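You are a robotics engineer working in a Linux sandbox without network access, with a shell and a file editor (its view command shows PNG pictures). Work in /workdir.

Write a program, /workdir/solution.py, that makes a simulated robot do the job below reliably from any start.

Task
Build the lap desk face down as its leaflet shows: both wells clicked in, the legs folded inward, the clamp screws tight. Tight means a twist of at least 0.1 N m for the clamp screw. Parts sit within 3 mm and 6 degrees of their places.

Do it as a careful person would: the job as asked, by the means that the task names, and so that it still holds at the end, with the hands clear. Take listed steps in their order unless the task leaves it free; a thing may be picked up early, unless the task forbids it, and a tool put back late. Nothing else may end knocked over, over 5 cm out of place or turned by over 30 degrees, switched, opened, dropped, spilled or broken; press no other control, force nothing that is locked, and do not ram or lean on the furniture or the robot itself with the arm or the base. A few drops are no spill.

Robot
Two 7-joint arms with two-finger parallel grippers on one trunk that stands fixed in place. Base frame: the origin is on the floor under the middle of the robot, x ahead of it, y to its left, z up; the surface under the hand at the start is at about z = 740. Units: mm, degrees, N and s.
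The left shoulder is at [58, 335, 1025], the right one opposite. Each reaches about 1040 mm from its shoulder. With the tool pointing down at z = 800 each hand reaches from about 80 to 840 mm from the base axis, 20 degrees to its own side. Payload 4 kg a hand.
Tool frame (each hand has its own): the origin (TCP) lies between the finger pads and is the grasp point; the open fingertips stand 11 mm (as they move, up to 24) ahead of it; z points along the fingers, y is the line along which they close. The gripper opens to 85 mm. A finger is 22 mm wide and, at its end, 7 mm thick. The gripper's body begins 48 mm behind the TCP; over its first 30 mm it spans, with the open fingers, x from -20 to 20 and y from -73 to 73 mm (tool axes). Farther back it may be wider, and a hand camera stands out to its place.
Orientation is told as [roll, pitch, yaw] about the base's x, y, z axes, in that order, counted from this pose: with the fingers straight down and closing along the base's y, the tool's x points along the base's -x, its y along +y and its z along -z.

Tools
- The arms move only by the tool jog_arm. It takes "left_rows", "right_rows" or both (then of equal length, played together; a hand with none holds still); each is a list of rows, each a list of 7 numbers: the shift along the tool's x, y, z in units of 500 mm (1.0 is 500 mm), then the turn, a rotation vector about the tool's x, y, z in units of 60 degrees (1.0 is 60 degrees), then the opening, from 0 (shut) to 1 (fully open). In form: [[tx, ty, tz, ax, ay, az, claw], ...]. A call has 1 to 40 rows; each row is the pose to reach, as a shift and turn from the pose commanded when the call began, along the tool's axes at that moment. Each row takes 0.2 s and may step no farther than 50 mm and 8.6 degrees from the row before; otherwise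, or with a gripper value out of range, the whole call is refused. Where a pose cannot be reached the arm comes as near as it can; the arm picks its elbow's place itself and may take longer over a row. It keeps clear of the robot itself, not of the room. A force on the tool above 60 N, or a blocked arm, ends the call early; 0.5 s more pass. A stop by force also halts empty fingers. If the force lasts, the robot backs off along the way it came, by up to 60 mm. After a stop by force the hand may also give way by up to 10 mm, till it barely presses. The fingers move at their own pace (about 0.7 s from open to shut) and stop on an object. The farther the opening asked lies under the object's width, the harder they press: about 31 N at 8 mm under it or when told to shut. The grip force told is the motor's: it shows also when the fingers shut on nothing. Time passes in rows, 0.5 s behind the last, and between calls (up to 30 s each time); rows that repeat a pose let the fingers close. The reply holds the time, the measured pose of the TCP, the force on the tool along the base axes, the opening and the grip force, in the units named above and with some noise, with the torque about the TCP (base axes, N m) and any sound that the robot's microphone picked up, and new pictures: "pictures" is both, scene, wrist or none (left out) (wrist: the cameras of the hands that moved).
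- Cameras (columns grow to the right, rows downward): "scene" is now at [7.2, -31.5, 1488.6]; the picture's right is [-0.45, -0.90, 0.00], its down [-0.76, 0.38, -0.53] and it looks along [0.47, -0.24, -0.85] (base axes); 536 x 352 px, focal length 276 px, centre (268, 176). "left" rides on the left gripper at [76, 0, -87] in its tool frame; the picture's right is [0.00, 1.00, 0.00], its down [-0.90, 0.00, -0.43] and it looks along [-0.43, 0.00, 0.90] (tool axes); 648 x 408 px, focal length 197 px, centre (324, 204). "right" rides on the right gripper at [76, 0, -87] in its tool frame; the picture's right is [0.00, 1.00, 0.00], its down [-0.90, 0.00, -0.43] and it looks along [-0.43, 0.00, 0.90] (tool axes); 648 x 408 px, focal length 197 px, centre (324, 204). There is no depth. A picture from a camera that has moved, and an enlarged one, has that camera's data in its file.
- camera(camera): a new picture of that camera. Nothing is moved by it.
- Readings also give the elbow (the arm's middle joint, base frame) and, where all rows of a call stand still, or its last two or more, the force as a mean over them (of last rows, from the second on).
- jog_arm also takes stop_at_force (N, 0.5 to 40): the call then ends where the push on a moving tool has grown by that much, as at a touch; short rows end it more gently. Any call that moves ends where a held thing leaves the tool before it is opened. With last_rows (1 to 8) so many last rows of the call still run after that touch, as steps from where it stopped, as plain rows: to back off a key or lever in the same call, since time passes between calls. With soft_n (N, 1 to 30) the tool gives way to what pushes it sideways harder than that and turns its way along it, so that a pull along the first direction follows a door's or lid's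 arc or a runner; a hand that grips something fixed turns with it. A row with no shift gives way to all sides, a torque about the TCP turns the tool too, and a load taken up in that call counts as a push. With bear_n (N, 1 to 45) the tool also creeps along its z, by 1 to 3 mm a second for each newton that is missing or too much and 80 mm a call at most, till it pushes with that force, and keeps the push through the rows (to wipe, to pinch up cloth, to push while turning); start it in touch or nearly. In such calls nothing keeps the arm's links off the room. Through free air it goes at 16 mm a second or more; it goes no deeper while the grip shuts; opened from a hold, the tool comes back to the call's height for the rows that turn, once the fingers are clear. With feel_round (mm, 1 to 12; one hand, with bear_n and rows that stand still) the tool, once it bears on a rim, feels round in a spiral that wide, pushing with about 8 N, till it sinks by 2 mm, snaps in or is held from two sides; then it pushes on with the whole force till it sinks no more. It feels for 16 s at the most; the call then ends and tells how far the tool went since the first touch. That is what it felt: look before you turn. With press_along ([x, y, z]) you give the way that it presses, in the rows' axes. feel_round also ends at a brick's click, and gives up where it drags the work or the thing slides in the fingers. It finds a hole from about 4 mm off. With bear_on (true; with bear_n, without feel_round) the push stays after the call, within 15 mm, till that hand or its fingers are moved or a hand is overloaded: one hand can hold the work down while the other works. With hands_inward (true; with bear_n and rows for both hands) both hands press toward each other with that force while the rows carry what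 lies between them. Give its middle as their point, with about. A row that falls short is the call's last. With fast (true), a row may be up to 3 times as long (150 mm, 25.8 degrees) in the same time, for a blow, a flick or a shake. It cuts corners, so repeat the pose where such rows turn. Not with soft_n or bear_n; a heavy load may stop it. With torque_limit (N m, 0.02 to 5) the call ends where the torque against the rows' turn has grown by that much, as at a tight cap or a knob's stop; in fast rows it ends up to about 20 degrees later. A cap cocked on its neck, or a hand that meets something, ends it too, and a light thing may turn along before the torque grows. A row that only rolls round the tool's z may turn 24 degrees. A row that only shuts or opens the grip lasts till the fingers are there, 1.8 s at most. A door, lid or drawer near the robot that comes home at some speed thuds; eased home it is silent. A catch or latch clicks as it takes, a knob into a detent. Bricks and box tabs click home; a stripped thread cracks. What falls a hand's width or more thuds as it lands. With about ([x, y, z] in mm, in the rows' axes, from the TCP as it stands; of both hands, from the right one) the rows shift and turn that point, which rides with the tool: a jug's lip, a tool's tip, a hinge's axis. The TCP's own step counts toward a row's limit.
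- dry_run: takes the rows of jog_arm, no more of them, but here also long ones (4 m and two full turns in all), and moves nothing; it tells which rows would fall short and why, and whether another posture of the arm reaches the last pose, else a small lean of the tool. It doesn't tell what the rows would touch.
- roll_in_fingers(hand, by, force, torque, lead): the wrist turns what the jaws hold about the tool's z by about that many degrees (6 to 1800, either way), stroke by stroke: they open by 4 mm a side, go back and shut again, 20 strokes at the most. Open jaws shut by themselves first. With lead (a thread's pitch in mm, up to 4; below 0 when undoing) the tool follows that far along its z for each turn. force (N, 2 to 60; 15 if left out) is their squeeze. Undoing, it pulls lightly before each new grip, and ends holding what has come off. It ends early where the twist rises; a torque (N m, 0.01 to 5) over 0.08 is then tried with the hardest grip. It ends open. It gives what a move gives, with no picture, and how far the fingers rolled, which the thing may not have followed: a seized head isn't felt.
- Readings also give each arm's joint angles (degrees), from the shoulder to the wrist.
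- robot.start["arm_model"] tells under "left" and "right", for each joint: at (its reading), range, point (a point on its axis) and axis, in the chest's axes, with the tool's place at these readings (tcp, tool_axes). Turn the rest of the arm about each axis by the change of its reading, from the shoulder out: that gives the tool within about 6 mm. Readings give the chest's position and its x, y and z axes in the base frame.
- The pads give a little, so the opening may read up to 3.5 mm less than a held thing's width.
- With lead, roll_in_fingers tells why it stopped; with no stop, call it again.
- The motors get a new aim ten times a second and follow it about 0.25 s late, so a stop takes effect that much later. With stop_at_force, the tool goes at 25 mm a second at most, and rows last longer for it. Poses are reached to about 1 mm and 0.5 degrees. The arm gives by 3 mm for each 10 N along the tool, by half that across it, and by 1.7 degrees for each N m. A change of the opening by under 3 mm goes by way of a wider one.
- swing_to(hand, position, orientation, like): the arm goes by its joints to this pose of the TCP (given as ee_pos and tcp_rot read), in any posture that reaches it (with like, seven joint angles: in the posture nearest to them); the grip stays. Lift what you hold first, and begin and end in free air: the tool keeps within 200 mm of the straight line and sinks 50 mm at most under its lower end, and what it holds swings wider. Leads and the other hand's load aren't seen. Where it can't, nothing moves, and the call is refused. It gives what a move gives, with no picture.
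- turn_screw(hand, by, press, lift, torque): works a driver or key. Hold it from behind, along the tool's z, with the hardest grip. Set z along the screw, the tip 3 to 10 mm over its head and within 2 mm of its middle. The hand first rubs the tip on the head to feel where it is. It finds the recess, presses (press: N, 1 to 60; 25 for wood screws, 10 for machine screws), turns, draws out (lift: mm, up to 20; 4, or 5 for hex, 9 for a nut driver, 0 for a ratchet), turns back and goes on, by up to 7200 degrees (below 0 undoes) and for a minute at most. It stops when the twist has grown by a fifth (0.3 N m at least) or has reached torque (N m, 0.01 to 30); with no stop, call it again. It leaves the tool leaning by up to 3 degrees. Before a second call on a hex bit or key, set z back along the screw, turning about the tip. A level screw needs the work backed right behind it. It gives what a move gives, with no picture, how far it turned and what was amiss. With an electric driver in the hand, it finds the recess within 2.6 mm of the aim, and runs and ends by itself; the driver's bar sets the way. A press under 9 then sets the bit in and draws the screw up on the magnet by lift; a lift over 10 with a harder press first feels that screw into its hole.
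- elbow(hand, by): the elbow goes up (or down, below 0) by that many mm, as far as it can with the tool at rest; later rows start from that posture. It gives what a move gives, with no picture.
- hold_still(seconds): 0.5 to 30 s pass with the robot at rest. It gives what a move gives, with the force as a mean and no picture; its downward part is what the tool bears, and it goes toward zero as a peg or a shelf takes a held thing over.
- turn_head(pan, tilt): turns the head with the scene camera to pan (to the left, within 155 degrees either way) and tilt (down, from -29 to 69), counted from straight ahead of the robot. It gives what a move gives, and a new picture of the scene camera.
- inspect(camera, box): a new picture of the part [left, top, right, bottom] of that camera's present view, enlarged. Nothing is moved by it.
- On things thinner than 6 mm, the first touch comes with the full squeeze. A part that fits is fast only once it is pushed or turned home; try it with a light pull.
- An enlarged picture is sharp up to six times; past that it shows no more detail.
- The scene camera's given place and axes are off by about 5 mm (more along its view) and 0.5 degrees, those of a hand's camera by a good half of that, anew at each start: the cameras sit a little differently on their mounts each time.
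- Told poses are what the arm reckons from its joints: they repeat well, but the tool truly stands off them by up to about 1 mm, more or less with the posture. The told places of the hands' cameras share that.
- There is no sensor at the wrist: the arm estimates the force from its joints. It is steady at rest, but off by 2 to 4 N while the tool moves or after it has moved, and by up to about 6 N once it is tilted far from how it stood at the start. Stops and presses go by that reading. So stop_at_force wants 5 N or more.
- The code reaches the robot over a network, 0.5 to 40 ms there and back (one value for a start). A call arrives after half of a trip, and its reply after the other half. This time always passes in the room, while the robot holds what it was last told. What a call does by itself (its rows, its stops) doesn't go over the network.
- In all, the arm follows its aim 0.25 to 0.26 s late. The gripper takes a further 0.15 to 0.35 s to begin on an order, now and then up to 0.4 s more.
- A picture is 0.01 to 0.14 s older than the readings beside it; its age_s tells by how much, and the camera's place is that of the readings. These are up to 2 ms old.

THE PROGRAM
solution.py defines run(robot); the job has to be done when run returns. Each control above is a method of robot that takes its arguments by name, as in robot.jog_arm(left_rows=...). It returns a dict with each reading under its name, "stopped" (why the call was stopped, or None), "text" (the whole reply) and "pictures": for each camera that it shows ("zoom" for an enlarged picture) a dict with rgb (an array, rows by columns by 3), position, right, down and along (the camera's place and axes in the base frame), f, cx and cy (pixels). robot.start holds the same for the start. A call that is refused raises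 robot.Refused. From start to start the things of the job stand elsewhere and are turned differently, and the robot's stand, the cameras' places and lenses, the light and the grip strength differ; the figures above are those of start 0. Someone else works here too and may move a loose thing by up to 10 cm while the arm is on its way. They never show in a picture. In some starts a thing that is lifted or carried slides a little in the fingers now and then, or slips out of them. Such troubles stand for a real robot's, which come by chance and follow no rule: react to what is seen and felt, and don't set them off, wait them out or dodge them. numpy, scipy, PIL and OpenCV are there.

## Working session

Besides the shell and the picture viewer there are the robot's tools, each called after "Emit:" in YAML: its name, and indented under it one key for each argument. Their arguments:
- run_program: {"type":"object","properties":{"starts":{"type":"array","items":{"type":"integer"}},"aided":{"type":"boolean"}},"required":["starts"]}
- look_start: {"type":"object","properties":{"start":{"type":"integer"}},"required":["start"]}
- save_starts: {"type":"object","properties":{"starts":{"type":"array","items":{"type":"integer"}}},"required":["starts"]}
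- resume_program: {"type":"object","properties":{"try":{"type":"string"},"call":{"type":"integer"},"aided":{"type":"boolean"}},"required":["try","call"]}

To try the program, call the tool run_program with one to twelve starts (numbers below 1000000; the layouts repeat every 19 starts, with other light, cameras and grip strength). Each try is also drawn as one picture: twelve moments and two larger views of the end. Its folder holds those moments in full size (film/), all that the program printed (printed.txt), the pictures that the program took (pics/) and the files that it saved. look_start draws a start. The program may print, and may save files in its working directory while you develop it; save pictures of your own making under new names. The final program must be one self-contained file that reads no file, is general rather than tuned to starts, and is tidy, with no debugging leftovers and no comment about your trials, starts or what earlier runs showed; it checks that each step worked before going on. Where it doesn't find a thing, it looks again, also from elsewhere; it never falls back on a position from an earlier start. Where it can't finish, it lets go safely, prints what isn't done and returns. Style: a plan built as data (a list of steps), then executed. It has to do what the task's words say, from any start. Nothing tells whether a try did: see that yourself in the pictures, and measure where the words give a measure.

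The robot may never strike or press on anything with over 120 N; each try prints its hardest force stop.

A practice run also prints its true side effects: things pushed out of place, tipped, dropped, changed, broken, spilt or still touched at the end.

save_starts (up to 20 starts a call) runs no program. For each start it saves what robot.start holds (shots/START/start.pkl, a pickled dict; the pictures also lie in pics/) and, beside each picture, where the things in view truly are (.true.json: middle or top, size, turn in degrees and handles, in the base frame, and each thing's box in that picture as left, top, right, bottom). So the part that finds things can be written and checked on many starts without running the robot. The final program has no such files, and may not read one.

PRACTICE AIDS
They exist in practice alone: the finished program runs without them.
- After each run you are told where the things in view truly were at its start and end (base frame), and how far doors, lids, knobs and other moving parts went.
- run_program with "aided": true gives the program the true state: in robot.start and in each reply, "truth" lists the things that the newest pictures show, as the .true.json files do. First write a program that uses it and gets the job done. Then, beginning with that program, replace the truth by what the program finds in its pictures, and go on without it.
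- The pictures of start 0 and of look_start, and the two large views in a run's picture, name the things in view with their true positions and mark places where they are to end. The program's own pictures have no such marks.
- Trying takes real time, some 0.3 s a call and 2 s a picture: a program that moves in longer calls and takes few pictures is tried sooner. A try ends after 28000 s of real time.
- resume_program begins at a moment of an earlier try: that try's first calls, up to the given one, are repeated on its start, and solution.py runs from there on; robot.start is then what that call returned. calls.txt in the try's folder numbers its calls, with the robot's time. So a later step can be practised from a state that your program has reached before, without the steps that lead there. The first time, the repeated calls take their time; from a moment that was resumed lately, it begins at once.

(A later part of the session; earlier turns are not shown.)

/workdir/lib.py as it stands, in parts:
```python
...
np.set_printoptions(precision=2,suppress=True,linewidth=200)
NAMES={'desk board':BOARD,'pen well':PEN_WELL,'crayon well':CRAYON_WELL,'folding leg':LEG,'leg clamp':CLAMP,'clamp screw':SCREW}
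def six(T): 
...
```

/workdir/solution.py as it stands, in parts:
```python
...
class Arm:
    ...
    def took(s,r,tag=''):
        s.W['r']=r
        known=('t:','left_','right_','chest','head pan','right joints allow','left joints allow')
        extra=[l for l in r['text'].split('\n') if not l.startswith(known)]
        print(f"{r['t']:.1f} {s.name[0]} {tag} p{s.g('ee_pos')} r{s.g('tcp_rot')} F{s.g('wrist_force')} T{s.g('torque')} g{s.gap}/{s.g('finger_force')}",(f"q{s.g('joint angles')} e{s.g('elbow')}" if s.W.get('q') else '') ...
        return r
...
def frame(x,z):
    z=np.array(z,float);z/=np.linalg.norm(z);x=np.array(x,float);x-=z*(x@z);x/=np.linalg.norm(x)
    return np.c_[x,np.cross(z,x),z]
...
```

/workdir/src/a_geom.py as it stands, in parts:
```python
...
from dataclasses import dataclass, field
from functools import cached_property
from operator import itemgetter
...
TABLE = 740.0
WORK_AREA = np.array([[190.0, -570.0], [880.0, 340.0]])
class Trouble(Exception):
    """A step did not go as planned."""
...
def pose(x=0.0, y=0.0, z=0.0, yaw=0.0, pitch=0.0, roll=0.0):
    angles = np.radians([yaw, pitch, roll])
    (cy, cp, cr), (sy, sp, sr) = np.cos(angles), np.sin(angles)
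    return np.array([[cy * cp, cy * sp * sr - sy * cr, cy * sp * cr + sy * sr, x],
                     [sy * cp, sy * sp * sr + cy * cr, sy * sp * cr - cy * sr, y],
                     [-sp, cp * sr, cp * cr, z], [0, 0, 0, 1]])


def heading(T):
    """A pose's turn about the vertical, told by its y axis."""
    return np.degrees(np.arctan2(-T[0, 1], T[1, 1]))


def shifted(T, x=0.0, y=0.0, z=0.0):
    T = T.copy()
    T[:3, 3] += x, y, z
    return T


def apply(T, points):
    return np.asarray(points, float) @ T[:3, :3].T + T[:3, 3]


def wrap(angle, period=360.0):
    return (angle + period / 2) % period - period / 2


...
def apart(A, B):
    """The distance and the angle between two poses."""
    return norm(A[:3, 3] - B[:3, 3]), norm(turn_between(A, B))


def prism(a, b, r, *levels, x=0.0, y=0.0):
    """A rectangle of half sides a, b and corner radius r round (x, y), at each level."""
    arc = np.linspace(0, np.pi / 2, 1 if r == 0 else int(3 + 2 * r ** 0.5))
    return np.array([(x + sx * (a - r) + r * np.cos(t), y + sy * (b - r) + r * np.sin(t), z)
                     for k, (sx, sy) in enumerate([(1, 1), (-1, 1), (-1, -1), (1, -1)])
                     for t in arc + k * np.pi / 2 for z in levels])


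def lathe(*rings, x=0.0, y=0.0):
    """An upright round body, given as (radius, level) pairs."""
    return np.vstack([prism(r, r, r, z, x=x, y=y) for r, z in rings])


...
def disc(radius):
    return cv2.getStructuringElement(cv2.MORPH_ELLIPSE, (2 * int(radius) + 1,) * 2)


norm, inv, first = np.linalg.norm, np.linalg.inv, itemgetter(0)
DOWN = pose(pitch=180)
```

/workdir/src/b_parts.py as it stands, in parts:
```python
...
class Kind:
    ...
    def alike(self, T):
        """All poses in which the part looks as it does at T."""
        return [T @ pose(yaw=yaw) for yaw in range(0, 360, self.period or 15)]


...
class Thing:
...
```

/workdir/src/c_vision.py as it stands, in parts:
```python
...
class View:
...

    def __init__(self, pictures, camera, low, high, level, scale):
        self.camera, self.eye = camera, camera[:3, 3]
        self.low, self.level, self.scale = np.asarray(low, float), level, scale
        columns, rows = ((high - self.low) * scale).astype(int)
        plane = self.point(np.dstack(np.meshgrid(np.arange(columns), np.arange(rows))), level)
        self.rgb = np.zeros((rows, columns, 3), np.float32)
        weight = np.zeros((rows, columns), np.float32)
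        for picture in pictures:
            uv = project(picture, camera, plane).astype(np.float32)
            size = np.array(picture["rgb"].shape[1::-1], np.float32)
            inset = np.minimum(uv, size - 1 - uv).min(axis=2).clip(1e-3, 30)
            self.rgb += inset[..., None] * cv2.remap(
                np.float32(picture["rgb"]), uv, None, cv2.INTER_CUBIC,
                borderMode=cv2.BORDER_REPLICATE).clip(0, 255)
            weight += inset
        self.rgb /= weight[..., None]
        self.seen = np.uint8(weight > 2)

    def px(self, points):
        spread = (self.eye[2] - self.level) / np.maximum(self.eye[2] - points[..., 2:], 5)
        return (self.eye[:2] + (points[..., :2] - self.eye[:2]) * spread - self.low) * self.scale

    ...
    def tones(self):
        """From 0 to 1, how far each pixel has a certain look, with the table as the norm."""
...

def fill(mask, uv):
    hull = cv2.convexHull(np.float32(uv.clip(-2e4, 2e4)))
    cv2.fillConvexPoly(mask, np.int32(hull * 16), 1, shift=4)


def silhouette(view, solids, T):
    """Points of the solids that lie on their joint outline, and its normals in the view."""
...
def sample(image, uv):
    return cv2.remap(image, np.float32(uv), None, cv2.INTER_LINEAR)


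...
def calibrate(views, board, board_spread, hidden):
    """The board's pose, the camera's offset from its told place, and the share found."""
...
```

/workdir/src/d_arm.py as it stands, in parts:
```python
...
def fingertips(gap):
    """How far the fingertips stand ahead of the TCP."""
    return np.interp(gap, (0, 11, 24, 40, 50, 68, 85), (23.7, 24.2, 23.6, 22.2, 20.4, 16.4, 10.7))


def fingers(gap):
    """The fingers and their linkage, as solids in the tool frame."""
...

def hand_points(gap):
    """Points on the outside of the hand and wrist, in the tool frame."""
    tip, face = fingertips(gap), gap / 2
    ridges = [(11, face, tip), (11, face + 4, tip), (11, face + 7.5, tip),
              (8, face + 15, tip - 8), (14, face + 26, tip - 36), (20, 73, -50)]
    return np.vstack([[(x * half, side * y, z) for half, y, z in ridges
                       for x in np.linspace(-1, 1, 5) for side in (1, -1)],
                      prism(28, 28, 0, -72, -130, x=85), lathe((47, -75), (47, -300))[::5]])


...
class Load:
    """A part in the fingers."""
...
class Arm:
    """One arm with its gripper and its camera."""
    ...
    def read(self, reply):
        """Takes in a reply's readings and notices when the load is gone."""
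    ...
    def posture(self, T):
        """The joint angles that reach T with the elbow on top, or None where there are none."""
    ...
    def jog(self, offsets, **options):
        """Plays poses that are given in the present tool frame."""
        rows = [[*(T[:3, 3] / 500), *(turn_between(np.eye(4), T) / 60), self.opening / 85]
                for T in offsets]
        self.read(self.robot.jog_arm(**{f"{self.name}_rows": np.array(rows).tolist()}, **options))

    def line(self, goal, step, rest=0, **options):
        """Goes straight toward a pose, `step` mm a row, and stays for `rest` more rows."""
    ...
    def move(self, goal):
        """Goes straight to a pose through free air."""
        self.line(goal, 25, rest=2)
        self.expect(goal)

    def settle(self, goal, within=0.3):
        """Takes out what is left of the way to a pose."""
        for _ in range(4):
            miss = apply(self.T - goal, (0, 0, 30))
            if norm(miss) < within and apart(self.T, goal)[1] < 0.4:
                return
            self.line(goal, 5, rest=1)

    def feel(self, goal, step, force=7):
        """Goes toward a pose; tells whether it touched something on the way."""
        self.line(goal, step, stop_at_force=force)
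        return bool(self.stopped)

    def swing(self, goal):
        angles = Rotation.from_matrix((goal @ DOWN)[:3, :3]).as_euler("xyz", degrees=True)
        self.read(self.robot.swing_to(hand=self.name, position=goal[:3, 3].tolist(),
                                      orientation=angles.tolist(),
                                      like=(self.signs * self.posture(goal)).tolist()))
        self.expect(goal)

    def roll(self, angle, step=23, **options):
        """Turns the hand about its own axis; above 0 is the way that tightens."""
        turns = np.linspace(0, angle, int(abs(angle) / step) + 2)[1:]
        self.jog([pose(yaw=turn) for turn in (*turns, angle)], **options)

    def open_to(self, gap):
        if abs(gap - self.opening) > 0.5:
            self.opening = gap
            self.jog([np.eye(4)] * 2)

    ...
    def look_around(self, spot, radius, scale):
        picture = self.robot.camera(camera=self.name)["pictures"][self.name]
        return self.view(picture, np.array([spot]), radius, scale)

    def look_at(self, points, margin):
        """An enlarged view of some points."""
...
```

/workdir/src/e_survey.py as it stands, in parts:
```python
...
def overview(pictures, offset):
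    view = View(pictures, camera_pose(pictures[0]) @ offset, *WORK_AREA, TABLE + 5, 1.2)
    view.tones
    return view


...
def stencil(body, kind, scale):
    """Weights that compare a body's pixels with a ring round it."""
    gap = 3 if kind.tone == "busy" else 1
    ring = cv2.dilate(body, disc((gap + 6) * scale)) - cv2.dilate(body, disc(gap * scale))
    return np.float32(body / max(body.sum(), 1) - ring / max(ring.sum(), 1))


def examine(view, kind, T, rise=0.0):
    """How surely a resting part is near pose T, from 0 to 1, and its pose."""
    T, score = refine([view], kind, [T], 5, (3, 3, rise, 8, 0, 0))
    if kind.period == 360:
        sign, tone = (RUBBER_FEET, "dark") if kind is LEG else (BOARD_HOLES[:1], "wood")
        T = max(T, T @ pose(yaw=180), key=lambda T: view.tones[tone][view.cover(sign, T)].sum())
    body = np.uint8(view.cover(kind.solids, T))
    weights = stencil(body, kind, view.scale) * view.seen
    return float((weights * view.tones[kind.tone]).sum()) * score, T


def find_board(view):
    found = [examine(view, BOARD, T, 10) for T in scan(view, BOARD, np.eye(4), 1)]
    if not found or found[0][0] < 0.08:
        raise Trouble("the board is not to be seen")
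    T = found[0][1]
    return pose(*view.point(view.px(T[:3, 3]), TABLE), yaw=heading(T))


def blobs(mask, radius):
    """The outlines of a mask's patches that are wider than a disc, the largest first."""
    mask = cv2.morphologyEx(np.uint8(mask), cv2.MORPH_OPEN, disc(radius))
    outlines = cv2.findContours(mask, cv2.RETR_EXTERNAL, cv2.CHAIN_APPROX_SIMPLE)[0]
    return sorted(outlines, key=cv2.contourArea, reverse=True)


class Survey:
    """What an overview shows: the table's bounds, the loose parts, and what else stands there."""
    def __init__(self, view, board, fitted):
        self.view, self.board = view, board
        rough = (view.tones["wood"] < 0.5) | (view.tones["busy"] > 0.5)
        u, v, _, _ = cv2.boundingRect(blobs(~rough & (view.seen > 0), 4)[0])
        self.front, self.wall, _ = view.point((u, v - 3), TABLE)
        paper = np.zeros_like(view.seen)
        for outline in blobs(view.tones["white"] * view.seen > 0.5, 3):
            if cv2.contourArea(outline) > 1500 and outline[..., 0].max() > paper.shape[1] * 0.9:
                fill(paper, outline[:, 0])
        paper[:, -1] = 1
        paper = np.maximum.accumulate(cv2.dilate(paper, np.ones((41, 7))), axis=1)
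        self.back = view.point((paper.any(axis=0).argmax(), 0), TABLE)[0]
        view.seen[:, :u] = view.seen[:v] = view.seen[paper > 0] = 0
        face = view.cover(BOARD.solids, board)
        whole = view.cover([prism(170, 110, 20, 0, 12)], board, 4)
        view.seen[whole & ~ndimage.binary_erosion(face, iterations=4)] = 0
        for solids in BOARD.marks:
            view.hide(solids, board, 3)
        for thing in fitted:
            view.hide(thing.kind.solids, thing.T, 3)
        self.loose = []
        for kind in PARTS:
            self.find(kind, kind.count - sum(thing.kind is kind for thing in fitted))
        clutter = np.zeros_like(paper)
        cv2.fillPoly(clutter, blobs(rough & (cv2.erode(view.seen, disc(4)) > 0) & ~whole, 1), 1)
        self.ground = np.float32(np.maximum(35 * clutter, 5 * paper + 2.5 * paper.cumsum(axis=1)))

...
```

View /workdir/v/a.png

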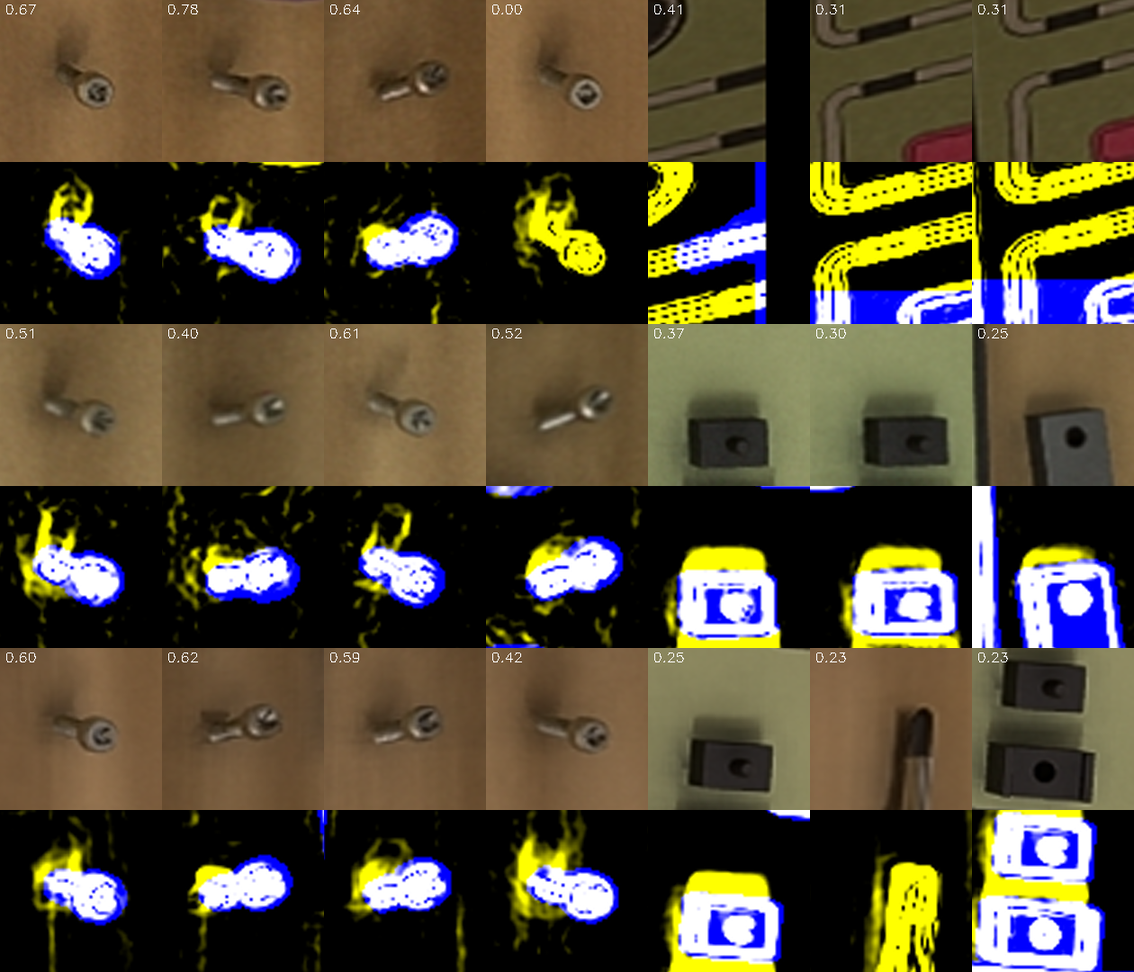

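```bash
cd /workdir && python3 - <<'E'
s=open('src/e_survey.py').read()
s=s.replace('''    weights = stencil(body, kind, view.scale) * view.seen
    return''','''    weights = np.minimum(stencil(body, kind, view.scale), view.seen)
    return''')
s=s.replace('''        paper = np.zeros_like(view.seen)
        for outline in blobs(view.tones["white"] * view.seen > 0.5, 3):
''','''        view.seen[:, :u] = view.seen[:v] = 0
        paper = np.zeros_like(view.seen)
        broad = cv2.morphologyEx(view.seen * (view.tones["wood"] < 0.5), cv2.MORPH_OPEN,
                                 np.ones((141, 1)))
        for outline in blobs(broad | (view.tones["white"] * view.seen > 0.5), 3):
''').replace("view.seen[:, :u] = view.seen[:v] = view.seen[paper > 0] = 0","view.seen[paper > 0] = 0")
s=s.replace('''        cv2.fillPoly(clutter, blobs(rough & (cv2.erode(view.seen, disc(4)) > 0) & ~whole, 1), 1)
''','''        for outline in blobs(rough & (cv2.erode(view.seen, disc(4)) > 0) & ~whole, 1):
            if cv2.contourArea(outline) > 250 and min(cv2.minAreaRect(outline)[1]) > 14:
                cv2.fillPoly(clutter, [outline], 1)
        clutter = cv2.erode(cv2.dilate(clutter, disc(7)), disc(9))
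''')
open('src/e_survey.py','w').write(s)
E
cat > src/f_plan.py <<'E'
# ------------------------------------------------------------------------- choosing grasps

HOVER = 46.0


@dataclass
class Grip:
    """A place for the fingertips on a part; they close along its y axis."""
    spot: np.ndarray
    width: float
    slack: float = 2.5      # how much lower a corner of a leaning finger may come
    cost: float = 0.0


GRIPS = {
    PEN_WELL: [Grip(pose(z=14), 46, 2)],
    CRAYON_WELL: [Grip(pose(y=y, z=13, yaw=90), 22, 1.5, abs(y) / 5) for y in (0, -20, 20)],
    LEG: [Grip(pose(-60, y, 1.7, yaw=90), 10, 0.3, abs(y) / 5) for y in (0, -20, 20)]
    + [Grip(pose(-15, y, 1.7), 10, 0.3, 10) for y in (-82, 82)],
    CLAMP: [Grip(pose(z=3.8, yaw=90), 40), Grip(pose(z=3.8), 20, cost=3)],
    SCREW: [Grip(pose(z=14.5), 10.6, 3.5)],
}


@dataclass
class Grasp:
    T: np.ndarray       # the tool's pose in the part's frame
    width: float
    opening: float
    cost: float


def grasps(thing):
    """The ways to take hold of a loose part."""
    for grip, turn, lean, play in itertools.product(
            GRIPS[thing.kind], range(0, 360, 180 if thing.kind.period else 15),
            (0, -12, 12, -24, 24, -36, 36), (14, 7)):
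        lift = max(0, 11 * np.sin(np.radians(abs(lean))) - grip.slack)
        T = grip.spot @ pose(z=lift, yaw=turn, pitch=lean) @ DOWN @ pose(z=-fingertips(grip.width))
        yield Grasp(T, grip.width, grip.width + play, grip.cost + abs(lean) / 3 + 14 / play)


class Terrain:
    """How high things stand on the table, for keeping the hands clear of them."""
    MARGINS = (1, 30), (4, 6), (10, 2)      # distance kept, and the cost of coming nearer

    def __init__(self, survey, board, things):
        self.survey, self.scale = survey, survey.view.scale
        bodies = [apply(board, solid) for solids in BOARD.outlines for solid in solids]
        bodies += [apply(board, prism(170, 110, 20, 12))]
        bodies += [apply(thing.T, solid) for thing in things for solid in thing.kind.solids]
        height = np.zeros_like(survey.ground)
        for body in sorted(bodies, key=lambda body: body[:, 2].max()):
            fill(height, (body[:, :2] - WORK_AREA[0]) * self.scale, body[:, 2].max() - TABLE)
        height = TABLE + np.maximum(height, survey.ground)
        self.maps = [cv2.dilate(height, disc(margin * self.scale)) for margin, _ in self.MARGINS]

    def cost(self, points):
        """How badly these points are crowded."""
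        limit = np.subtract(self.maps[0].shape[::-1], 1)
        u, v = ((points[:, :2] - WORK_AREA[0]) * self.scale).astype(int).clip(0, limit).T
        under = [points[:, 2] < height[v, u] for height in self.maps]
        off_wall = points[:, 1].min() - self.survey.wall
        if off_wall < 8 or (points[under[-1], 2] > TABLE + 45).any():
            return np.inf
        return (sum(hit.any() * cost for hit, (_, cost) in zip(under, self.MARGINS))
                + under[0].sum() + max(0, 30 - off_wall) / 3)


def effort(arm, terrain, T, opening):
    """The cost of bringing a hand down to pose T."""
    strain = max(arm.strain(T), arm.strain(shifted(T, z=HOVER)))
    return strain if strain == np.inf else strain + terrain.cost(apply(T, hand_points(opening)))


def best_goal(arm, terrain, load, goals):
    """Of some poses for a part in the fingers, the easiest: (cost, pose)."""
    tool = inv(load.T)
    return min(((effort(arm, terrain, goal @ tool, load.width + 8), goal) for goal in goals),
               key=first, default=(np.inf, None))


E
sed -i 's/^def fill(mask, uv):/def fill(mask, uv, value=1):/; s/np.int32(hull \* 16), 1, shift=4)/np.int32(hull * 16), float(value), shift=4)/' src/c_vision.py
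sed -i 's/^from functools import cached_property/from functools import cache, cached_property/' src/a_geom.py
sed -i 's/^def hand_points(gap):/@cache\ndef hand_points(gap):/' src/d_arm.py
cat > src/g_steps.py <<'E'
# ---------------------------------------------------------------------------------- steps

@dataclass(eq=False)
class Seat:
    """Where a part belongs, in the board's frame."""
    name: str
    kind: Kind
    T: np.ndarray
    depth: float        # how far the part goes in
    push: float         # the force that takes it home
    clicks: bool = False


CLAMP_TOP = 30.6
THREAD = 6.2


class Builder:
    """Carries out the steps and keeps track of where things are."""

    def __init__(self, robot):
        self.robot = robot
        self.arms = [Arm(robot, "right"), Arm(robot, "left")]
        self.arm = self.arms[0]
        self.board = self.survey = self.pictures = None
        self.head_offset = np.eye(4)
        self.filled, self.blocked = [], []

    def fitted(self):
        return [Thing(seat.kind, self.board @ seat.T) for seat in self.filled]

    def terrain(self, without=None):
        loose = [thing for thing in self.survey.loose if thing is not without]
        return Terrain(self.survey, self.board, self.fitted() + loose)

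    # moving about

    def turning_place(self, arm, T):
        """The upright pose nearest to T at which the hand and its load can turn freely."""
        wall, back = (self.survey.wall, self.survey.back) if self.survey else (-490, 660)
        room = 125
        if arm.load:
            room = max(room, norm(apply(arm.load.T, arm.load.kind.points), axis=1).max() + 12)
        spot = np.array([min(T[0, 3], back - room + 20), max(T[1, 3], wall + room)])
        out = spot - arm.shoulder[:2]
        spot = arm.shoulder[:2] + out * np.clip(norm(out), 260, 680) / norm(out)
        outward = np.degrees(np.arctan2(out[1], out[0]))
        yaw = outward + 180 + np.clip(wrap(heading(T) - outward - 180), -165, 165)
        return pose(*spot, T[2, 3], yaw=yaw) @ DOWN

    def rise(self, arm):
        """Lifts the fingers and their load above all that stands on the table."""
        points = hand_points(round(arm.gap))
        if arm.load:
            points = np.vstack([points, apply(arm.load.T, arm.load.kind.points)])
        lacking = TABLE + HOVER - apply(arm.T, points)[:, 2].min()
        if lacking > 2:
            arm.line(shifted(arm.T, z=lacking), 10, rest=1)

    def travel(self, arm, goal):
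        self.rise(arm)
        distance, angle = apart(arm.T, goal)
        if distance > 40 or angle > 20:
            leave, arrive = self.turning_place(arm, arm.T), self.turning_place(arm, goal)
            if max(apart(arm.T, leave)) > 3:
                arm.move(leave)
            arm.swing(arrive)
        arm.move(goal)

    def park(self, arm):
        if apart(arm.T, arm.home)[0] > 20:
            self.travel(arm, arm.home)

    def use(self, arm):
        """Makes this arm the one that works over the table."""
        if arm is not self.arm:
            self.park(self.arm)
            self.arm = arm
        if not arm.calibrated:
            self.calibrate_hand(arm)

    # looking

    def calibrate_hand(self, arm):
        """Finds where the hand's camera truly sits, from three views of the board."""
        x, y = self.board[:2, 3]
        outward = np.degrees(np.arctan2(y - arm.shoulder[1], x - arm.shoulder[0]))
        self.travel(arm, pose(x, y + 60 * arm.side, TABLE + 170, yaw=outward - 60) @ DOWN)
        arm.open_to(85)
        views = [arm.look_around((x, y, TABLE + 12), 230, 1.0)]
        for _ in range(2):
            arm.roll(115)
            arm.move(shifted(arm.T, y=-50 * arm.side, z=-30))
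            views.append(arm.look_around((x, y, TABLE + 12), 230, 1.0))
        board, offset, score = calibrate(views, self.board, (20, 20, 0.01, 3, 0.1, 0.1),
                                         self.fitted())
        if score < 0.6:
            raise Trouble(f"the {arm.name} camera does not make out the board")
        self.board, arm.camera_offset, arm.calibrated = board, offset, True

    def look_over_table(self):
        """Finds the board and the loose parts with the head camera."""
        for arm in sorted(self.arms, key=lambda arm: arm is not self.arm):
            self.park(arm)
        whole = self.robot.turn_head(pan=0, tilt=58)["pictures"]["scene"]
        pictures = photograph(self.robot, "scene", whole)
        view = overview(pictures, self.head_offset)
        self.board = find_board(view)
        if not self.survey:
            self.use(self.arm)
            _, self.head_offset, _ = calibrate([view], self.board, (0.3, 0.3, 0.01, 0.1), [])
            view = overview(pictures, self.head_offset)
        self.survey = Survey(view, self.board, self.fitted())

    def see_board(self, spot, others=(), close=()):
        """Measures the board anew round a spot; `close` are enlarged views to count in."""
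        arm = self.arm
        eye = (arm.T @ arm.mount)[:3, 3]
        view = arm.look_around((*(eye[:2] + spot[:2]) / 2, TABLE + 12), 140, 1.4)
        level = pose(*self.board[:2, 3], TABLE, yaw=heading(self.board))
        guesses = [level @ pose(yaw=yaw) for yaw in (-2, 0, 2)]
        T, score = refine([view, *close], BOARD, guesses, 15, (4, 4, 0.6, 2, 0.1, 0.1),
                          hidden=self.fitted() + list(others))
        if score < 0.45:
            raise Trouble("the board is not where it was")
        self.board = T

    def see_loose(self, thing):
        """Measures a loose part from close by."""
        kind = thing.kind
        view = self.arm.look_at(apply(thing.T, kind.points), 16)
        middle = kind.middle(thing.T)
        turns = np.array([0, -1, 1, -2, 2]) * 100 / kind.radius if kind.period else [0]
        guesses = [pose(*middle, yaw=turn) @ shifted(thing.T, *-middle) for turn in turns]
        T, score = refine([view], kind, guesses, 11, (3, 3, 0.3, 4 * bool(kind.period), 0, 0))
        if score < 0.35:
            raise Trouble(f"the {kind.name} is not where it was")
        thing.T = T

    def see_load(self, view):
        """Measures how the part sits in the fingers."""
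        arm, load = self.arm, self.arm.load
        pads = arm.T @ pose(z=fingertips(load.width) - 3)
        guesses = [pads @ pose(pitch=pitch) @ inv(pads) @ arm.T @ load.T
                   for pitch in (0, -4, 4, -9, 9)]
        T, score = refine([view], load.kind, guesses[:1], 2, (1, 0.5, 0.4, 1, 1, 0.4), arm.T)
        U, rival = refine([view], load.kind, guesses, 6, (3, 0.5, 3, 1, 8, 1), arm.T)
        if rival > score + 0.1:
            T, score = U, rival
        if score < 0.3:
            raise Trouble(f"the {load.kind.name} sits badly in the fingers")
        load.T = inv(arm.T) @ T

    # taking and fitting parts

    def choose(self, seat):
        """The arm, the loose part and the grasp that serve a seat best."""
        goals, on_board = seat.kind.alike(self.board @ seat.T), self.terrain()
        options = []
        for thing in self.survey.loose:
            if thing.kind is not seat.kind:
                continue
            terrain = self.terrain(without=thing)
            for grasp, arm in itertools.product(grasps(thing), self.arms):
                T = thing.T @ grasp.T
                cost = grasp.cost + effort(arm, terrain, T, grasp.opening) - T[1, 3] / 40
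                if cost < np.inf:
                    cost += 2 * (arm is not self.arm) + 3 * (not arm.calibrated)
                    cost += 25 * sum(apart(T, B)[0] < 12 and abs(T[:3, 1] @ B[:3, 1]) > 0.85
                                     for B in self.blocked)
                    options.append((cost + abs(arm.posture(T)[6]) / 200, arm, thing, grasp))
        best = np.inf, None
        for cost, arm, thing, grasp in sorted(options, key=first):
            if cost < best[0]:
                load = Load(seat.kind, inv(grasp.T), grasp.width)
                cost += min(28, best_goal(arm, on_board, load, goals)[0])
                best = min(best, (cost, (arm, thing, grasp)), key=first)
        if best[1] is None:
            raise Trouble(f"no {seat.kind.name} is in sight and within reach")
        return best[1]

    def pick(self, arm, thing, grasp):
        self.use(arm)
        self.travel(arm, shifted(thing.T @ grasp.T, z=HOVER))
        arm.open_to(max(grasp.opening, 24))
        self.see_loose(thing)
        arm.open_to(grasp.opening)
        goal = thing.T @ grasp.T
        above = shifted(goal, z=thing.kind.height + 3 - (apply(grasp.T, (0, 0, 24))[2]))
        arm.move(shifted(goal, z=HOVER))
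        touched = arm.feel(above, 5)
        if not touched:
            arm.settle(above, 0.5)
            touched = arm.feel(goal, 3)
        if touched and arm.T[2, 3] > goal[2, 3] + 1.5:
            self.blocked.append(goal)
            raise Trouble(f"something is in the way of the {thing.kind.name}")
        arm.settle(goal, 0.4)
        arm.open_to(0)
        if abs(arm.gap - grasp.width) > 2.5:
            arm.open_to(grasp.opening)
            raise Trouble(f"the fingers did not get the {thing.kind.name}")
        self.survey.loose.remove(thing)
        arm.load = Load(thing.kind, inv(arm.T) @ thing.T, grasp.width)
        arm.load.T[1, 3] = inv(grasp.T)[1, 3]
        arm.line(shifted(arm.T, z=HOVER + 12 * (thing.kind is LEG)), 10, rest=1)

    def release(self):
        load, self.arm.load = self.arm.load, None
        self.arm.open_to(load.width + 8)

    def set_down(self):
        """Puts the part in the fingers on a free spot that both arms reach."""
        arm, load, terrain = self.arm, self.arm.load, self.terrain()
        room = lathe(*((r, 1) for r in np.arange(4, load.kind.radius + 30, 6)))
        spots = [pose(x, y, TABLE) for x in np.arange(self.survey.front + 60, 680, 25)
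                 for y in range(-400, 260, 25)]
        spots.sort(key=lambda T: terrain.cost(apply(T, room)) + norm(T[:2, 3] - (430, 0)) / 20)
        for spot in spots:
            goals = [spot @ pose(yaw=yaw) for yaw in range(0, 360, 30)]
            cost, goal = best_goal(arm, terrain, load, goals)
            if cost < 20:
                break
        else:
            raise Trouble(f"there is no free spot for the {load.kind.name}")
        self.travel(arm, shifted(goal @ inv(load.T), z=HOVER + 10))
        if not arm.feel(shifted(goal @ inv(load.T), z=4), 5):
            arm.feel(shifted(goal @ inv(load.T), z=-4), 1, 5)
        self.release()
        self.survey.loose.append(Thing(load.kind, goal))
        self.rise(arm)

    def insert(self, seat, goal):
        """Lowers the part in the fingers into its seat; tells whether it went home."""
        arm, load = self.arm, self.arm.load
        local = inv(self.board) @ goal
        self.travel(arm, shifted(goal @ inv(load.T), z=HOVER))
        points = apply(arm.T @ load.T, load.kind.points)
        self.see_load(arm.look_at(points, 10))
        self.see_board(goal[:3, 3], [Thing(load.kind, arm.T @ load.T)])
        home = self.board @ local @ inv(load.T)
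        above = shifted(home, z=seat.depth + 3)
        arm.move(shifted(above, z=6))
        arm.line(above, 3, rest=1)
        arm.settle(above)
        arm.feel(shifted(home, z=-4), 1.5)
        clicked = "snap" in arm.reply["text"]
        for options in ({}, dict(feel_round=3)):
            if clicked or (arm.T[2, 3] < home[2, 3] + 1.2 and not seat.clicks):
                return True
            arm.jog([np.eye(4)] * 8, bear_n=seat.push, press_along=(-arm.T[2, :3]).tolist(),
                    **options)
            clicked = "snap" in arm.reply["text"]
        return clicked or arm.T[2, 3] < home[2, 3] + 2

    def check_seat(self, seat):
        """Makes sure by eye that a part sits in its seat."""
        arm, kind = self.arm, SCREW_HEAD if seat.kind is SCREW else seat.kind
        goal = self.board @ seat.T
        self.see_board(goal[:3, 3], [Thing(seat.kind, goal)])
        goal = self.board @ seat.T
        view = arm.look_at(apply(goal, kind.points), 10)
        T, score = refine([view], kind, [goal], 5, (1, 1, 0.5, 2 * bool(kind.period), 1, 1))
        if score < 0.3 or norm(kind.middle(T) - kind.middle(goal)) > 2 or apart(T, goal)[1] > 4:
            raise Trouble(f"the {seat.name} does not sit in its place")

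    def fit(self, seat):
        """Takes a loose part to its seat, by way of a free spot if one grasp cannot do it."""
        for _ in range(3):
            if not self.arm.load:
                self.pick(*self.choose(seat))
            goals = seat.kind.alike(self.board @ seat.T)
            cost, goal = best_goal(self.arm, self.terrain(), self.arm.load, goals)
            if cost < 30 and any(self.insert(seat, self.board @ local)
                                 for local in [inv(self.board) @ goal] * 2):
                self.release()
                self.arm.line(shifted(self.arm.T, z=35), 10, rest=2)
                self.check_seat(seat)
                self.filled.append(seat)
                return
            self.set_down()
        raise Trouble(f"the {seat.name} does not go in")

    # tightening

    def see_screw(self, seat, proud):
        """The screw's axis, how far its head stands over the clamp, and how its recess looks."""
        goal = self.board @ seat.T
        self.see_board(goal[:3, 3])
        seated = self.board @ seat.T @ pose(z=-THREAD)
        view = self.arm.look_at(apply(seated @ pose(z=proud), SCREW_HEAD.points), 10)
        T, score = refine([view], SCREW_HEAD, [seated @ pose(z=proud)], 4, (1, 1, 0, 0, 0, 0))
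        if score < 0.25:
            raise Trouble(f"the {seat.name} is not to be seen")
        top, axis = (apply(U, (0, 0, SCREW.height)) for U in (T, seated))
        ray = top - view.eye
        on_axis = view.eye + ray * (ray[:2] @ (axis - view.eye)[:2]) / (ray[:2] @ ray[:2])
        grid = np.mgrid[-3.2:3.3:0.2, -3.2:3.3:0.2, 0:1].reshape(3, -1).T
        recess = sample(view.rgb, view.px(top + grid[norm(grid, axis=1) < 3.3])[None])
        return on_axis, on_axis[2] - axis[2], recess[0].mean(axis=1)

    def tighten(self, seat):
        """Turns a screw home by its head, stroke by stroke, till it resists the hardest grip."""
        x, y = (self.board @ seat.T)[:2, 3]
        z = TABLE + CLAMP_TOP + fingertips(19)

        def hand(arm, turn):
            outward = np.degrees(np.arctan2(y - arm.shoulder[1], x - arm.shoulder[0]))
            return pose(x, y, z, yaw=outward + 180 - turn) @ DOWN

        arm = min(self.arms, key=lambda arm: arm.strain(hand(arm, 0)) + (arm is not self.arm))
        self.use(arm)
        arm.open_to(19)
        along = min((wrap(heading(hand(arm, 0)) - heading(self.board) + side) for side in (90, -90)),
                    key=lambda turn: abs(turn + 65))
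        self.travel(arm, shifted(hand(arm, along), z=20))
        (x, y, _), proud, _ = self.see_screw(seat, THREAD)
        arm.move(shifted(hand(arm, along), z=15))
        if arm.feel(shifted(hand(arm, along), z=3), 4) or \
                not arm.feel(shifted(hand(arm, along), z=-7), 1, 8):
            raise Trouble(f"the clamp under the {seat.name} was not felt")
        z = arm.T[2, 3] + 1.5
        arm.line(shifted(arm.T, z=12), 6)
        arm.roll(-158 - along)
        before = None
        for _ in range(18):
            arm.settle(hand(arm, -158), 0.6)
            (x, y, _), proud, recess = self.see_screw(seat, proud)
            same = before is not None and np.corrcoef(before, recess)[0, 1]
            note(f"proud {proud:.2f} same {same:.3f}")
            if same > 0.9 and proud < 1.2:
                self.rise(arm)
                return
            before = recess
            arm.settle(hand(arm, -158))
            arm.open_to(0)
            if abs(arm.gap - 10.6) > 1.5:
                arm.open_to(19)
                raise Trouble(f"the fingers did not get the {seat.name}")
            stroke = 315 if proud > 0.9 else 135 if proud > 0.35 else 45
            arm.roll(stroke, min(23, stroke / 6))
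            arm.open_to(19)
            arm.roll(-stroke)
        raise Trouble(f"the {seat.name} does not get tight")

    def leave(self):
        """Lets go of anything that is held and takes both hands away."""
        if self.arm.load:
            self.set_down()
        self.park(self.arm)


E
cat > src/h_run.py <<'E'
# ----------------------------------------------------------------------------------- plan

@dataclass
class Step:
    text: str
    action: callable
    seat: Seat


def plan(board):
    """The leaflet's steps; within each, from the robot's left to its right."""
    corners = sorted(CORNERS, key=lambda c: -apply(board, (140 * c[0], 52 * c[1], 0))[1])
    wells = [Seat("pen well", PEN_WELL, pose(77.4, 0, 3.2), 9, 25, True),
             Seat("crayon well", CRAYON_WELL, pose(-78, 0, 2.8), 9, 25, True)]
    legs = [Seat(f"leg {n}", LEG, pose(80 * end, 0, 12, yaw=90 + 90 * end), 18, 10)
            for n, (end, _) in enumerate(corners[::2], 1)]
    clamps = [Seat(f"clamp {n}", CLAMP, pose(140 * end, 52 * side, 22), 8, 10)
              for n, (end, side) in enumerate(corners, 1)]
    screws = [Seat(f"screw {n}", SCREW, pose(152.6 * end, 52 * side, 20.8), 10, 8)
              for n, (end, side) in enumerate(corners, 1)]
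    steps = [Step(f"fit {seat.name}", Builder.fit, seat) for seat in wells + legs + clamps]
    for seat in screws:
        steps += [Step(f"put in {seat.name}", Builder.fit, seat),
                  Step(f"tighten {seat.name}", Builder.tighten, seat)]
    return steps


def run(robot):
    builder = Builder(robot)
    steps, failures, lost = None, 0, True
    while steps != [] and failures < 4:
        try:
            if lost:
                builder.look_over_table()
                steps, lost = steps or plan(builder.board), False
            steps[0].action(builder, steps[0].seat)
            steps, failures = steps[1:], 0
        except (Trouble, robot.Refused) as trouble:
            print(f"{steps[0].text if steps else 'looking'}: {trouble}")
            failures, lost = failures + 1, True
    builder.leave()
    if steps != []:
        print("Not done:", ", ".join(step.text for step in steps) if steps else "all of it")
E
cat > src/z_debug.py <<'E'


# ================================================================= development logging only
import pickle, time, traceback, warnings
warnings.simplefilter('ignore')
np.set_printoptions(precision=2, suppress=True, linewidth=200)
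_D = dict(log=open('log.txt', 'w'), n=0, t=0, truth={}, k=0, calls=0, B=None)
_NAMES = {'desk board': BOARD, 'pen well': PEN_WELL, 'crayon well': CRAYON_WELL, 'folding leg': LEG, 'leg clamp': CLAMP, 'clamp screw': SCREW}
def note(*a):
    print(f"{_D['t']:6.1f} #{_D['calls']}", *a, file=_D['log'], flush=True)
def _six(T):
    return np.r_[T[:3, 3], Rotation.from_matrix(T[:3, :3]).as_euler('xyz', degrees=True)[::-1]]
def _near(kind, p):
    c = [t for t in _D['truth'] if _NAMES.get(t['name']) is (SCREW if kind is SCREW_HEAD else kind)]
    if not c: return ''
    t = min(c, key=lambda t: norm(np.subtract(t['centre'], p)))
    return f"TRUE {[int(x) for x in t['centre']]} y{t['yaw']:.0f} t{t['tilt']}"
class _Robot:
    def __init__(s, r): s.r, s.start, s.Refused = r, r.start, r.Refused
    def __getattr__(s, name):
        def f(**k):
            try: r = getattr(s.r, name)(**k)
            except s.Refused as e:
                note(name, 'REFUSED', e); raise
            _D['calls'] += 1; _D['t'] = r.get('t', _D['t'])
            if r.get('truth') and r.get('pictures'): _D['truth'] = r['truth']
            h = k.get('hand') or ('left' if 'left_rows' in k else 'right' if 'right_rows' in k else None)
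            if h:
                rows = k.get(h + '_rows'); g = lambda x: r[f'{h}_{x}']
                known = ('t:', 'left_', 'right_', 'chest', 'head pan', 'right joints allow', 'left joints allow', 'stops so')
                note('  ', h[0], name[:5], '' if rows is None else f"{len(rows)}x{np.round(np.array(rows[-1]) * ([500] * 3 + [60] * 3 + [85]), 1).tolist()}",
                     {a: b for a, b in k.items() if np.isscalar(b) and a != 'hand'} or '', f"p{g('ee_pos')} r{g('tcp_rot')} F{g('wrist_force')} T{g('torque')[2]} g{g('finger_gap')}/{g('finger_force')} q3,7={g('joint angles')[2]},{g('joint angles')[6]} ey{g('elbow')[1]:.0f}",
                     *[l[:160] for l in r['text'].split('\n') if not l.startswith(known)])
            return r
        return f
def _draw(v, items, size=420):
    im = np.uint8((v.rgb / 255) ** .7 * 255); im[v.seen == 0] = im[v.seen == 0] * .7 + np.array([0, 0, 60])
    k = size / max(im.shape)
    im = cv2.resize(im, None, fx=k, fy=k, interpolation=cv2.INTER_CUBIC if k > 1 else cv2.INTER_AREA)
    for kind, T in items:
        for s in kind.outlines:
            for u in np.round((v.px(apply(T, silhouette(v, s, T)[0])) + .5) * k - .5).astype(int):
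                if 0 <= u[0] < im.shape[1] and 0 <= u[1] < im.shape[0]: im[u[1], u[0]] = (0, 255, 255) if kind is CRAYON_WELL else (255, 0, 0)
    return im
_refine = refine
def refine(views, kind, guesses, span, spread, frame=None, hidden=()):
    T, s = _refine(views, kind, guesses, span, spread, frame, hidden)
    if views[0].eye[2] < 1100:
        _D['n'] += 1
        note(f"SEE {_D['n']:03d} {_D.get('fn')} {kind.name} s{s:.2f} mid{kind.middle(T)} ypr{_six(T)[3:]} d{kind.middle(T) - kind.middle(guesses[0])}", _near(kind, kind.middle(T)))
        im = _draw(views[0], [(kind, T)]); cv2.putText(im, f"{_D['n']} {_D.get('fn')} {s:.2f}", (3, 12), 0, .45, (255, 255, 0))
        cv2.imwrite(f"see{_D['n']:03d}.png", im[..., ::-1])
        if kind is not BOARD or s < .7:
            pickle.dump(dict(fn=_D.get('fn'), views=[dict(rgb=cv2.imencode('.png', np.uint8(v.rgb + .5))[1], seen=cv2.imencode('.png', v.seen)[1], camera=v.camera, eye=v.eye, low=v.low, level=v.level, scale=v.scale) for v in views],
                         kind=kind.name, guesses=guesses, span=span, spread=spread, frame=frame, hidden=[(t.kind.name, t.T) for t in hidden], T=T, s=s, truth=_D['truth'], tool=_D['B'].arm.T, gap=_D['B'].arm.gap), open(f"see{_D['n']:03d}.pkl", 'wb'))
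    return T, s
_photograph = photograph
def photograph(*a):
    _D['pics'] = _photograph(*a); return _D['pics']
def _wrap(name):
    f = getattr(Builder, name)
    def g(self, *a, **k):
        _D['B'] = self; old = _D.get('fn'); _D['fn'] = name
        if not name.startswith('see'): note('==', name, *[getattr(x, 'name', '') for x in a])
        try: r = f(self, *a, **k)
        except Trouble as e:
            note('!!', name, e); raise
        finally: _D['fn'] = old
        if name == 'choose': note('   chose', r[0].name, _six(r[1].T), _six(r[1].T @ r[2].T @ DOWN), r[2].opening)
        if name == 'insert': note('   inserted', r)
        if name == 'see_load': note('   load', _six(self.arm.load.T @ DOWN))
        if name == 'calibrate_hand': note('   cal', _six(a[0].camera_offset), _six(self.board))
        if name == 'look_over_table':
            _D['k'] += 1; S = self.survey
            note('   loose', [(t.kind.name, *_six(t.T).round().astype(int).tolist()) for t in S.loose], S.wall, S.back)
            cv2.imwrite(f"survey{_D['k']}.jpg", _draw(S.view, [(t.kind, t.T) for t in S.loose], 1092).transpose(1, 0, 2)[::-1, ::-1, ::-1])
            pickle.dump(dict(pics=_D['pics'], off=self.head_offset, board=self.board, fitted=[(t.kind.name, t.T) for t in self.fitted()]), open(f"survey{_D['k']}.pkl", 'wb'))
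        return r
    setattr(Builder, name, g)
for _n in [n for n in vars(Builder) if not n.startswith('_') and n not in ('fitted', 'terrain', 'turning_place', 'rise', 'travel', 'park', 'use', 'release') and callable(getattr(Builder, n))]: _wrap(_n)
_run = run
def run(robot):
    t0 = time.time()
    try: _run(_Robot(robot))
    except Exception:
        print(traceback.format_exc()[-700:])
    print(f"sim {_D['t']:.0f} real {time.time() - t0:.0f} cpu {time.process_time():.0f}")
E
cat > mk.sh <<'E'
#!/bin/sh
# ./mk.sh -> with debug; ./mk.sh final -> without
cd /workdir; cat src/[a-y]_*.py > solution.py
[ "$1" = final ] || cat src/z_debug.py $1 >> solution.py
python3 -m py_compile solution.py && wc -l solution.py
E
chmod +x mk.sh; ./mk.sh; python3 t.py | cut -c1-130; df -h /workdir | tail -1
```

```text
1269 solution.py
25 0.96 1.00 w-545 f245 b765 pen 1 88/29 e1 | cra 1 95/13 e1 | leg 2 25/ 3 e5 | cla 4 80/21 e2 | scr 4 48/30 e2 | 7
34 0.95 1.00 w-542 f297 b824 pen 1 82/37 e1 | cra 1 91/18 e2 | leg 2 21/ 5 e5 | cla 4 84/17 e3 | scr 4 57/28 e2 | 7
19 0.91 1.00 w-544 f197 b755 pen 1 62/35 e1 | cra 1 68/12 e1 | leg 2 25/ 5 e6 | cla 4 82/24 e1 | scr 4 53/19 e1 | 7
20 0.96 1.00 w-494 f195 b700 pen 1 86/11 e1 | cra 1 94/15 e2 | leg 2 19/ 4 e7 | cla 4 82/21 e2 | scr 4 39/21 e4 | 7
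21 0.94 1.00 w-494 f245 b794 pen 1 87/ 9 e1 | cra 1 91/20 e0 | leg 2 31/ 5 e4 | cla 4 83/18 e1 | scr 4 41/23 e1 | 7
22 0.96 0.99 w-494 f247 b769 pen 1 87/ 9 e1 | cra 1 91/17 e1 | leg 2 28/ 7 e5 | cla 4 79/22 e2 | scr 4 59/25 e1 | 7
23 0.96 0.99 w-495 f296 b796 pen 1 79/12 e1 | cra 1 92/20 e1 | leg 2 36/ 5 e4 | cla 4 81/23 e1 | scr 4 56/24 e1 | 7
26 0.97 0.99 w-495 f194 b686 pen 1 88/13 e1 | cra 1 86/19 e1 | leg 2 29/ 2 e5 | cla 4 80/20 e1 | scr 4 43/20 e1 | 7
27 0.97 1.00 w-493 f201 b745 pen 1 87/10 e1 | cra 1 73/13 e2 | leg 2 30/ 4 e5 | cla 4 80/20 e2 | scr 4 54/19 e2 | 7
28 0.97 0.99 w-545 f244 b819 pen 1 91/35 e1 | cra 1 91/15 e1 | leg 2 24/ 5 e6 | cla 4 72/21 e2 | scr 4 56/33 e2 | 7
30 0.92 0.99 w-543 f245 b804 pen 1 83/32 e1 | cra 1 93/19 e1 | leg 2 30/ 7 e5 | cla 4 81/21 e1 | scr 4 55/25 e2 | 7
33 0.96 0.99 w-495 f296 b800 pen 1 66/12 e1 | cra 1 94/ 4 e1 | leg 2 37/ 4 e5 | cla 4 83/23 e1 | scr 4 54/29 e2 | 7
35 0.97 0.99 w-494 f246 b775 pen 1 87/10 e1 | cra 1 70/ 9 e0 | leg 2 33/ 0 e4 | cla 4 83/20 e1 | scr 4 47/21 e3 | 7
36 0.96 0.98 w-495 f197 b752 pen 1 91/10 e0 | cra 1 89/16 e1 | leg 2 29/ 6 e5 | cla 4 82/22 e2 | scr 4 54/25 e1 | 7
/dev/vda        252G  2.1G   80G   3% /
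```

Emit:
run_program:
  starts: [1,4]
  aided: true

```text
start 1: the program ran to its end; ended at 1649 s after 1134 calls; force stops 0; side effects: pressed on wallx- with the arm or base; picture: runs/025_start1/film.png
truly, at the start (base frame, mm): desk board middle [332.0, -60.0, 755.0], turned -92.0 degrees; folding leg middle [312.0, -347.0, 745.0], turned -81.0 degrees; folding leg middle [568.0, -359.0, 745.0], turned -79.0 degrees; leg clamp middle [477.0, 76.0, 744.0], turned -98.0 degrees; leg clamp middle [366.0, 140.0, 744.0], turned 1.0 degrees; leg clamp middle [498.0, -9.0, 744.0], turned 27.0 degrees; leg clamp middle [521.0, -77.0, 744.0], turned -170.0 degrees; clamp screw middle [569.0, 197.0, 751.0], turned 87.0 degrees; clamp screw middle [612.0, -99.0, 751.0], turned -65.0 degrees; clamp screw middle [503.0, 204.0, 751.0], turned 24.0 degrees; clamp screw middle [638.0, -248.0, 751.0], turned -19.0 degrees; pen well middle [527.0, -168.0, 753.0], turned -102.0 degrees; crayon well middle [621.0, -178.0, 752.0], turned -4.0 degrees; bangle middle [525.0, 300.0, 747.0], turned 130.0 degrees; screw holder middle [570.0, 50.0, 746.0], turned -90.0 degrees; assembly screwdriver middle [647.0, 50.0, 755.0], turned -92.0 degrees
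truly, at the end (base frame, mm): desk board middle [390.0, -168.0, 755.0], turned -138.0 degrees; folding leg middle [330.0, -221.0, 757.0], turned 42.0 degrees; folding leg middle [450.0, -115.0, 757.0], turned -138.0 degrees; leg clamp middle [529.0, -114.0, 767.0], turned 40.0 degrees; leg clamp middle [460.0, -36.0, 767.0], turned -139.0 degrees; leg clamp middle [251.0, -222.0, 767.0], turned -137.0 degrees; leg clamp middle [320.0, -300.0, 767.0], turned 41.0 degrees; clamp screw middle [241.0, -231.0, 765.0], turned 151.0 degrees; clamp screw middle [310.0, -308.0, 765.0], turned -107.0 degrees; pen well middle [332.0, -220.0, 757.0], turned 113.0 degrees; crayon well middle [448.0, -116.0, 756.0], turned 42.0 degrees; bangle middle [520.0, 395.0, 747.0], turned -150.0 degrees; bangle middle [525.0, 300.0, 747.0], turned 130.0 degrees
fit leg 1: the leg 1 does not sit in its place
fit leg 2: the leg 2 does not sit in its place
fit leg 2: the leg 2 does not sit in its place
fit leg 2: the leg 2 does not sit in its place
tighten screw 1: the fingers did not get the screw 1
tighten screw 1: the fingers did not get the screw 1
tighten screw 2: the fingers did not get the screw 2
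put in screw 3: the board is not where it was
put in screw 4: the screw is not where it was
sim 1650 real 1769 cpu 61

start 4: the program ran to its end; ended at 351 s after 240 calls; force stops 0; side effects: none; picture: runs/025_start4/film.png
truly, at the start (base frame, mm): desk board middle [444.0, -87.0, 755.0], turned -94.0 degrees; folding leg middle [444.0, -391.0, 745.0], turned -12.0 degrees; folding leg middle [685.0, -284.0, 745.0], turned -7.0 degrees; leg clamp middle [460.0, 171.0, 744.0], turned 47.0 degrees; leg clamp middle [606.0, 38.0, 744.0], turned 160.0 degrees; leg clamp middle [679.0, 208.0, 744.0], turned 174.0 degrees; leg clamp middle [615.0, -21.0, 744.0], turned 6.0 degrees; clamp screw middle [544.0, 152.0, 751.0], turned 139.0 degrees; clamp screw middle [643.0, 145.0, 751.0], turned 99.0 degrees; clamp screw middle [679.0, -66.0, 751.0], turned 154.0 degrees; clamp screw middle [569.0, 212.0, 751.0], turned 39.0 degrees; pen well middle [730.0, -138.0, 753.0], turned -8.0 degrees; crayon well middle [633.0, -128.0, 752.0], turned 57.0 degrees; bangle middle [625.0, 300.0, 747.0], turned 130.0 degrees; screw holder middle [670.0, 50.0, 746.0], turned -90.0 degrees; bangle middle [620.0, 395.0, 747.0], turned -150.0 degrees
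truly, at the end (base frame, mm): desk board middle [444.0, -87.0, 755.0], turned -94.0 degrees; folding leg middle [439.0, -167.0, 757.0], turned 86.0 degrees; folding leg middle [451.0, -7.0, 757.0], turned -94.0 degrees; leg clamp middle [460.0, 171.0, 744.0], turned 47.0 degrees; leg clamp middle [606.0, 38.0, 744.0], turned 160.0 degrees; leg clamp middle [679.0, 208.0, 744.0], turned 174.0 degrees; leg clamp middle [615.0, -21.0, 744.0], turned 6.0 degrees; clamp screw middle [544.0, 152.0, 751.0], turned 139.0 degrees; clamp screw middle [679.0, -66.0, 751.0], turned 154.0 degrees; pen well middle [439.0, -165.0, 757.0], turned -103.0 degrees; crayon well middle [450.0, -10.0, 756.0], turned -94.0 degrees
fit leg 2: the leg 2 does not sit in its place
fit leg 2: the leg 2 does not sit in its place
fit leg 2: the leg 2 does not sit in its place
fit leg 2: the leg 2 does not sit in its place
Not done: fit leg 2, fit clamp 1, fit clamp 2, fit clamp 3, fit clamp 4, put in screw 1, tighten screw 1, put in screw 2, tighten screw 2, put in screw 3, tighten screw 3, put in screw 4, tighten screw 4
sim 351 real 336 cpu 26
```

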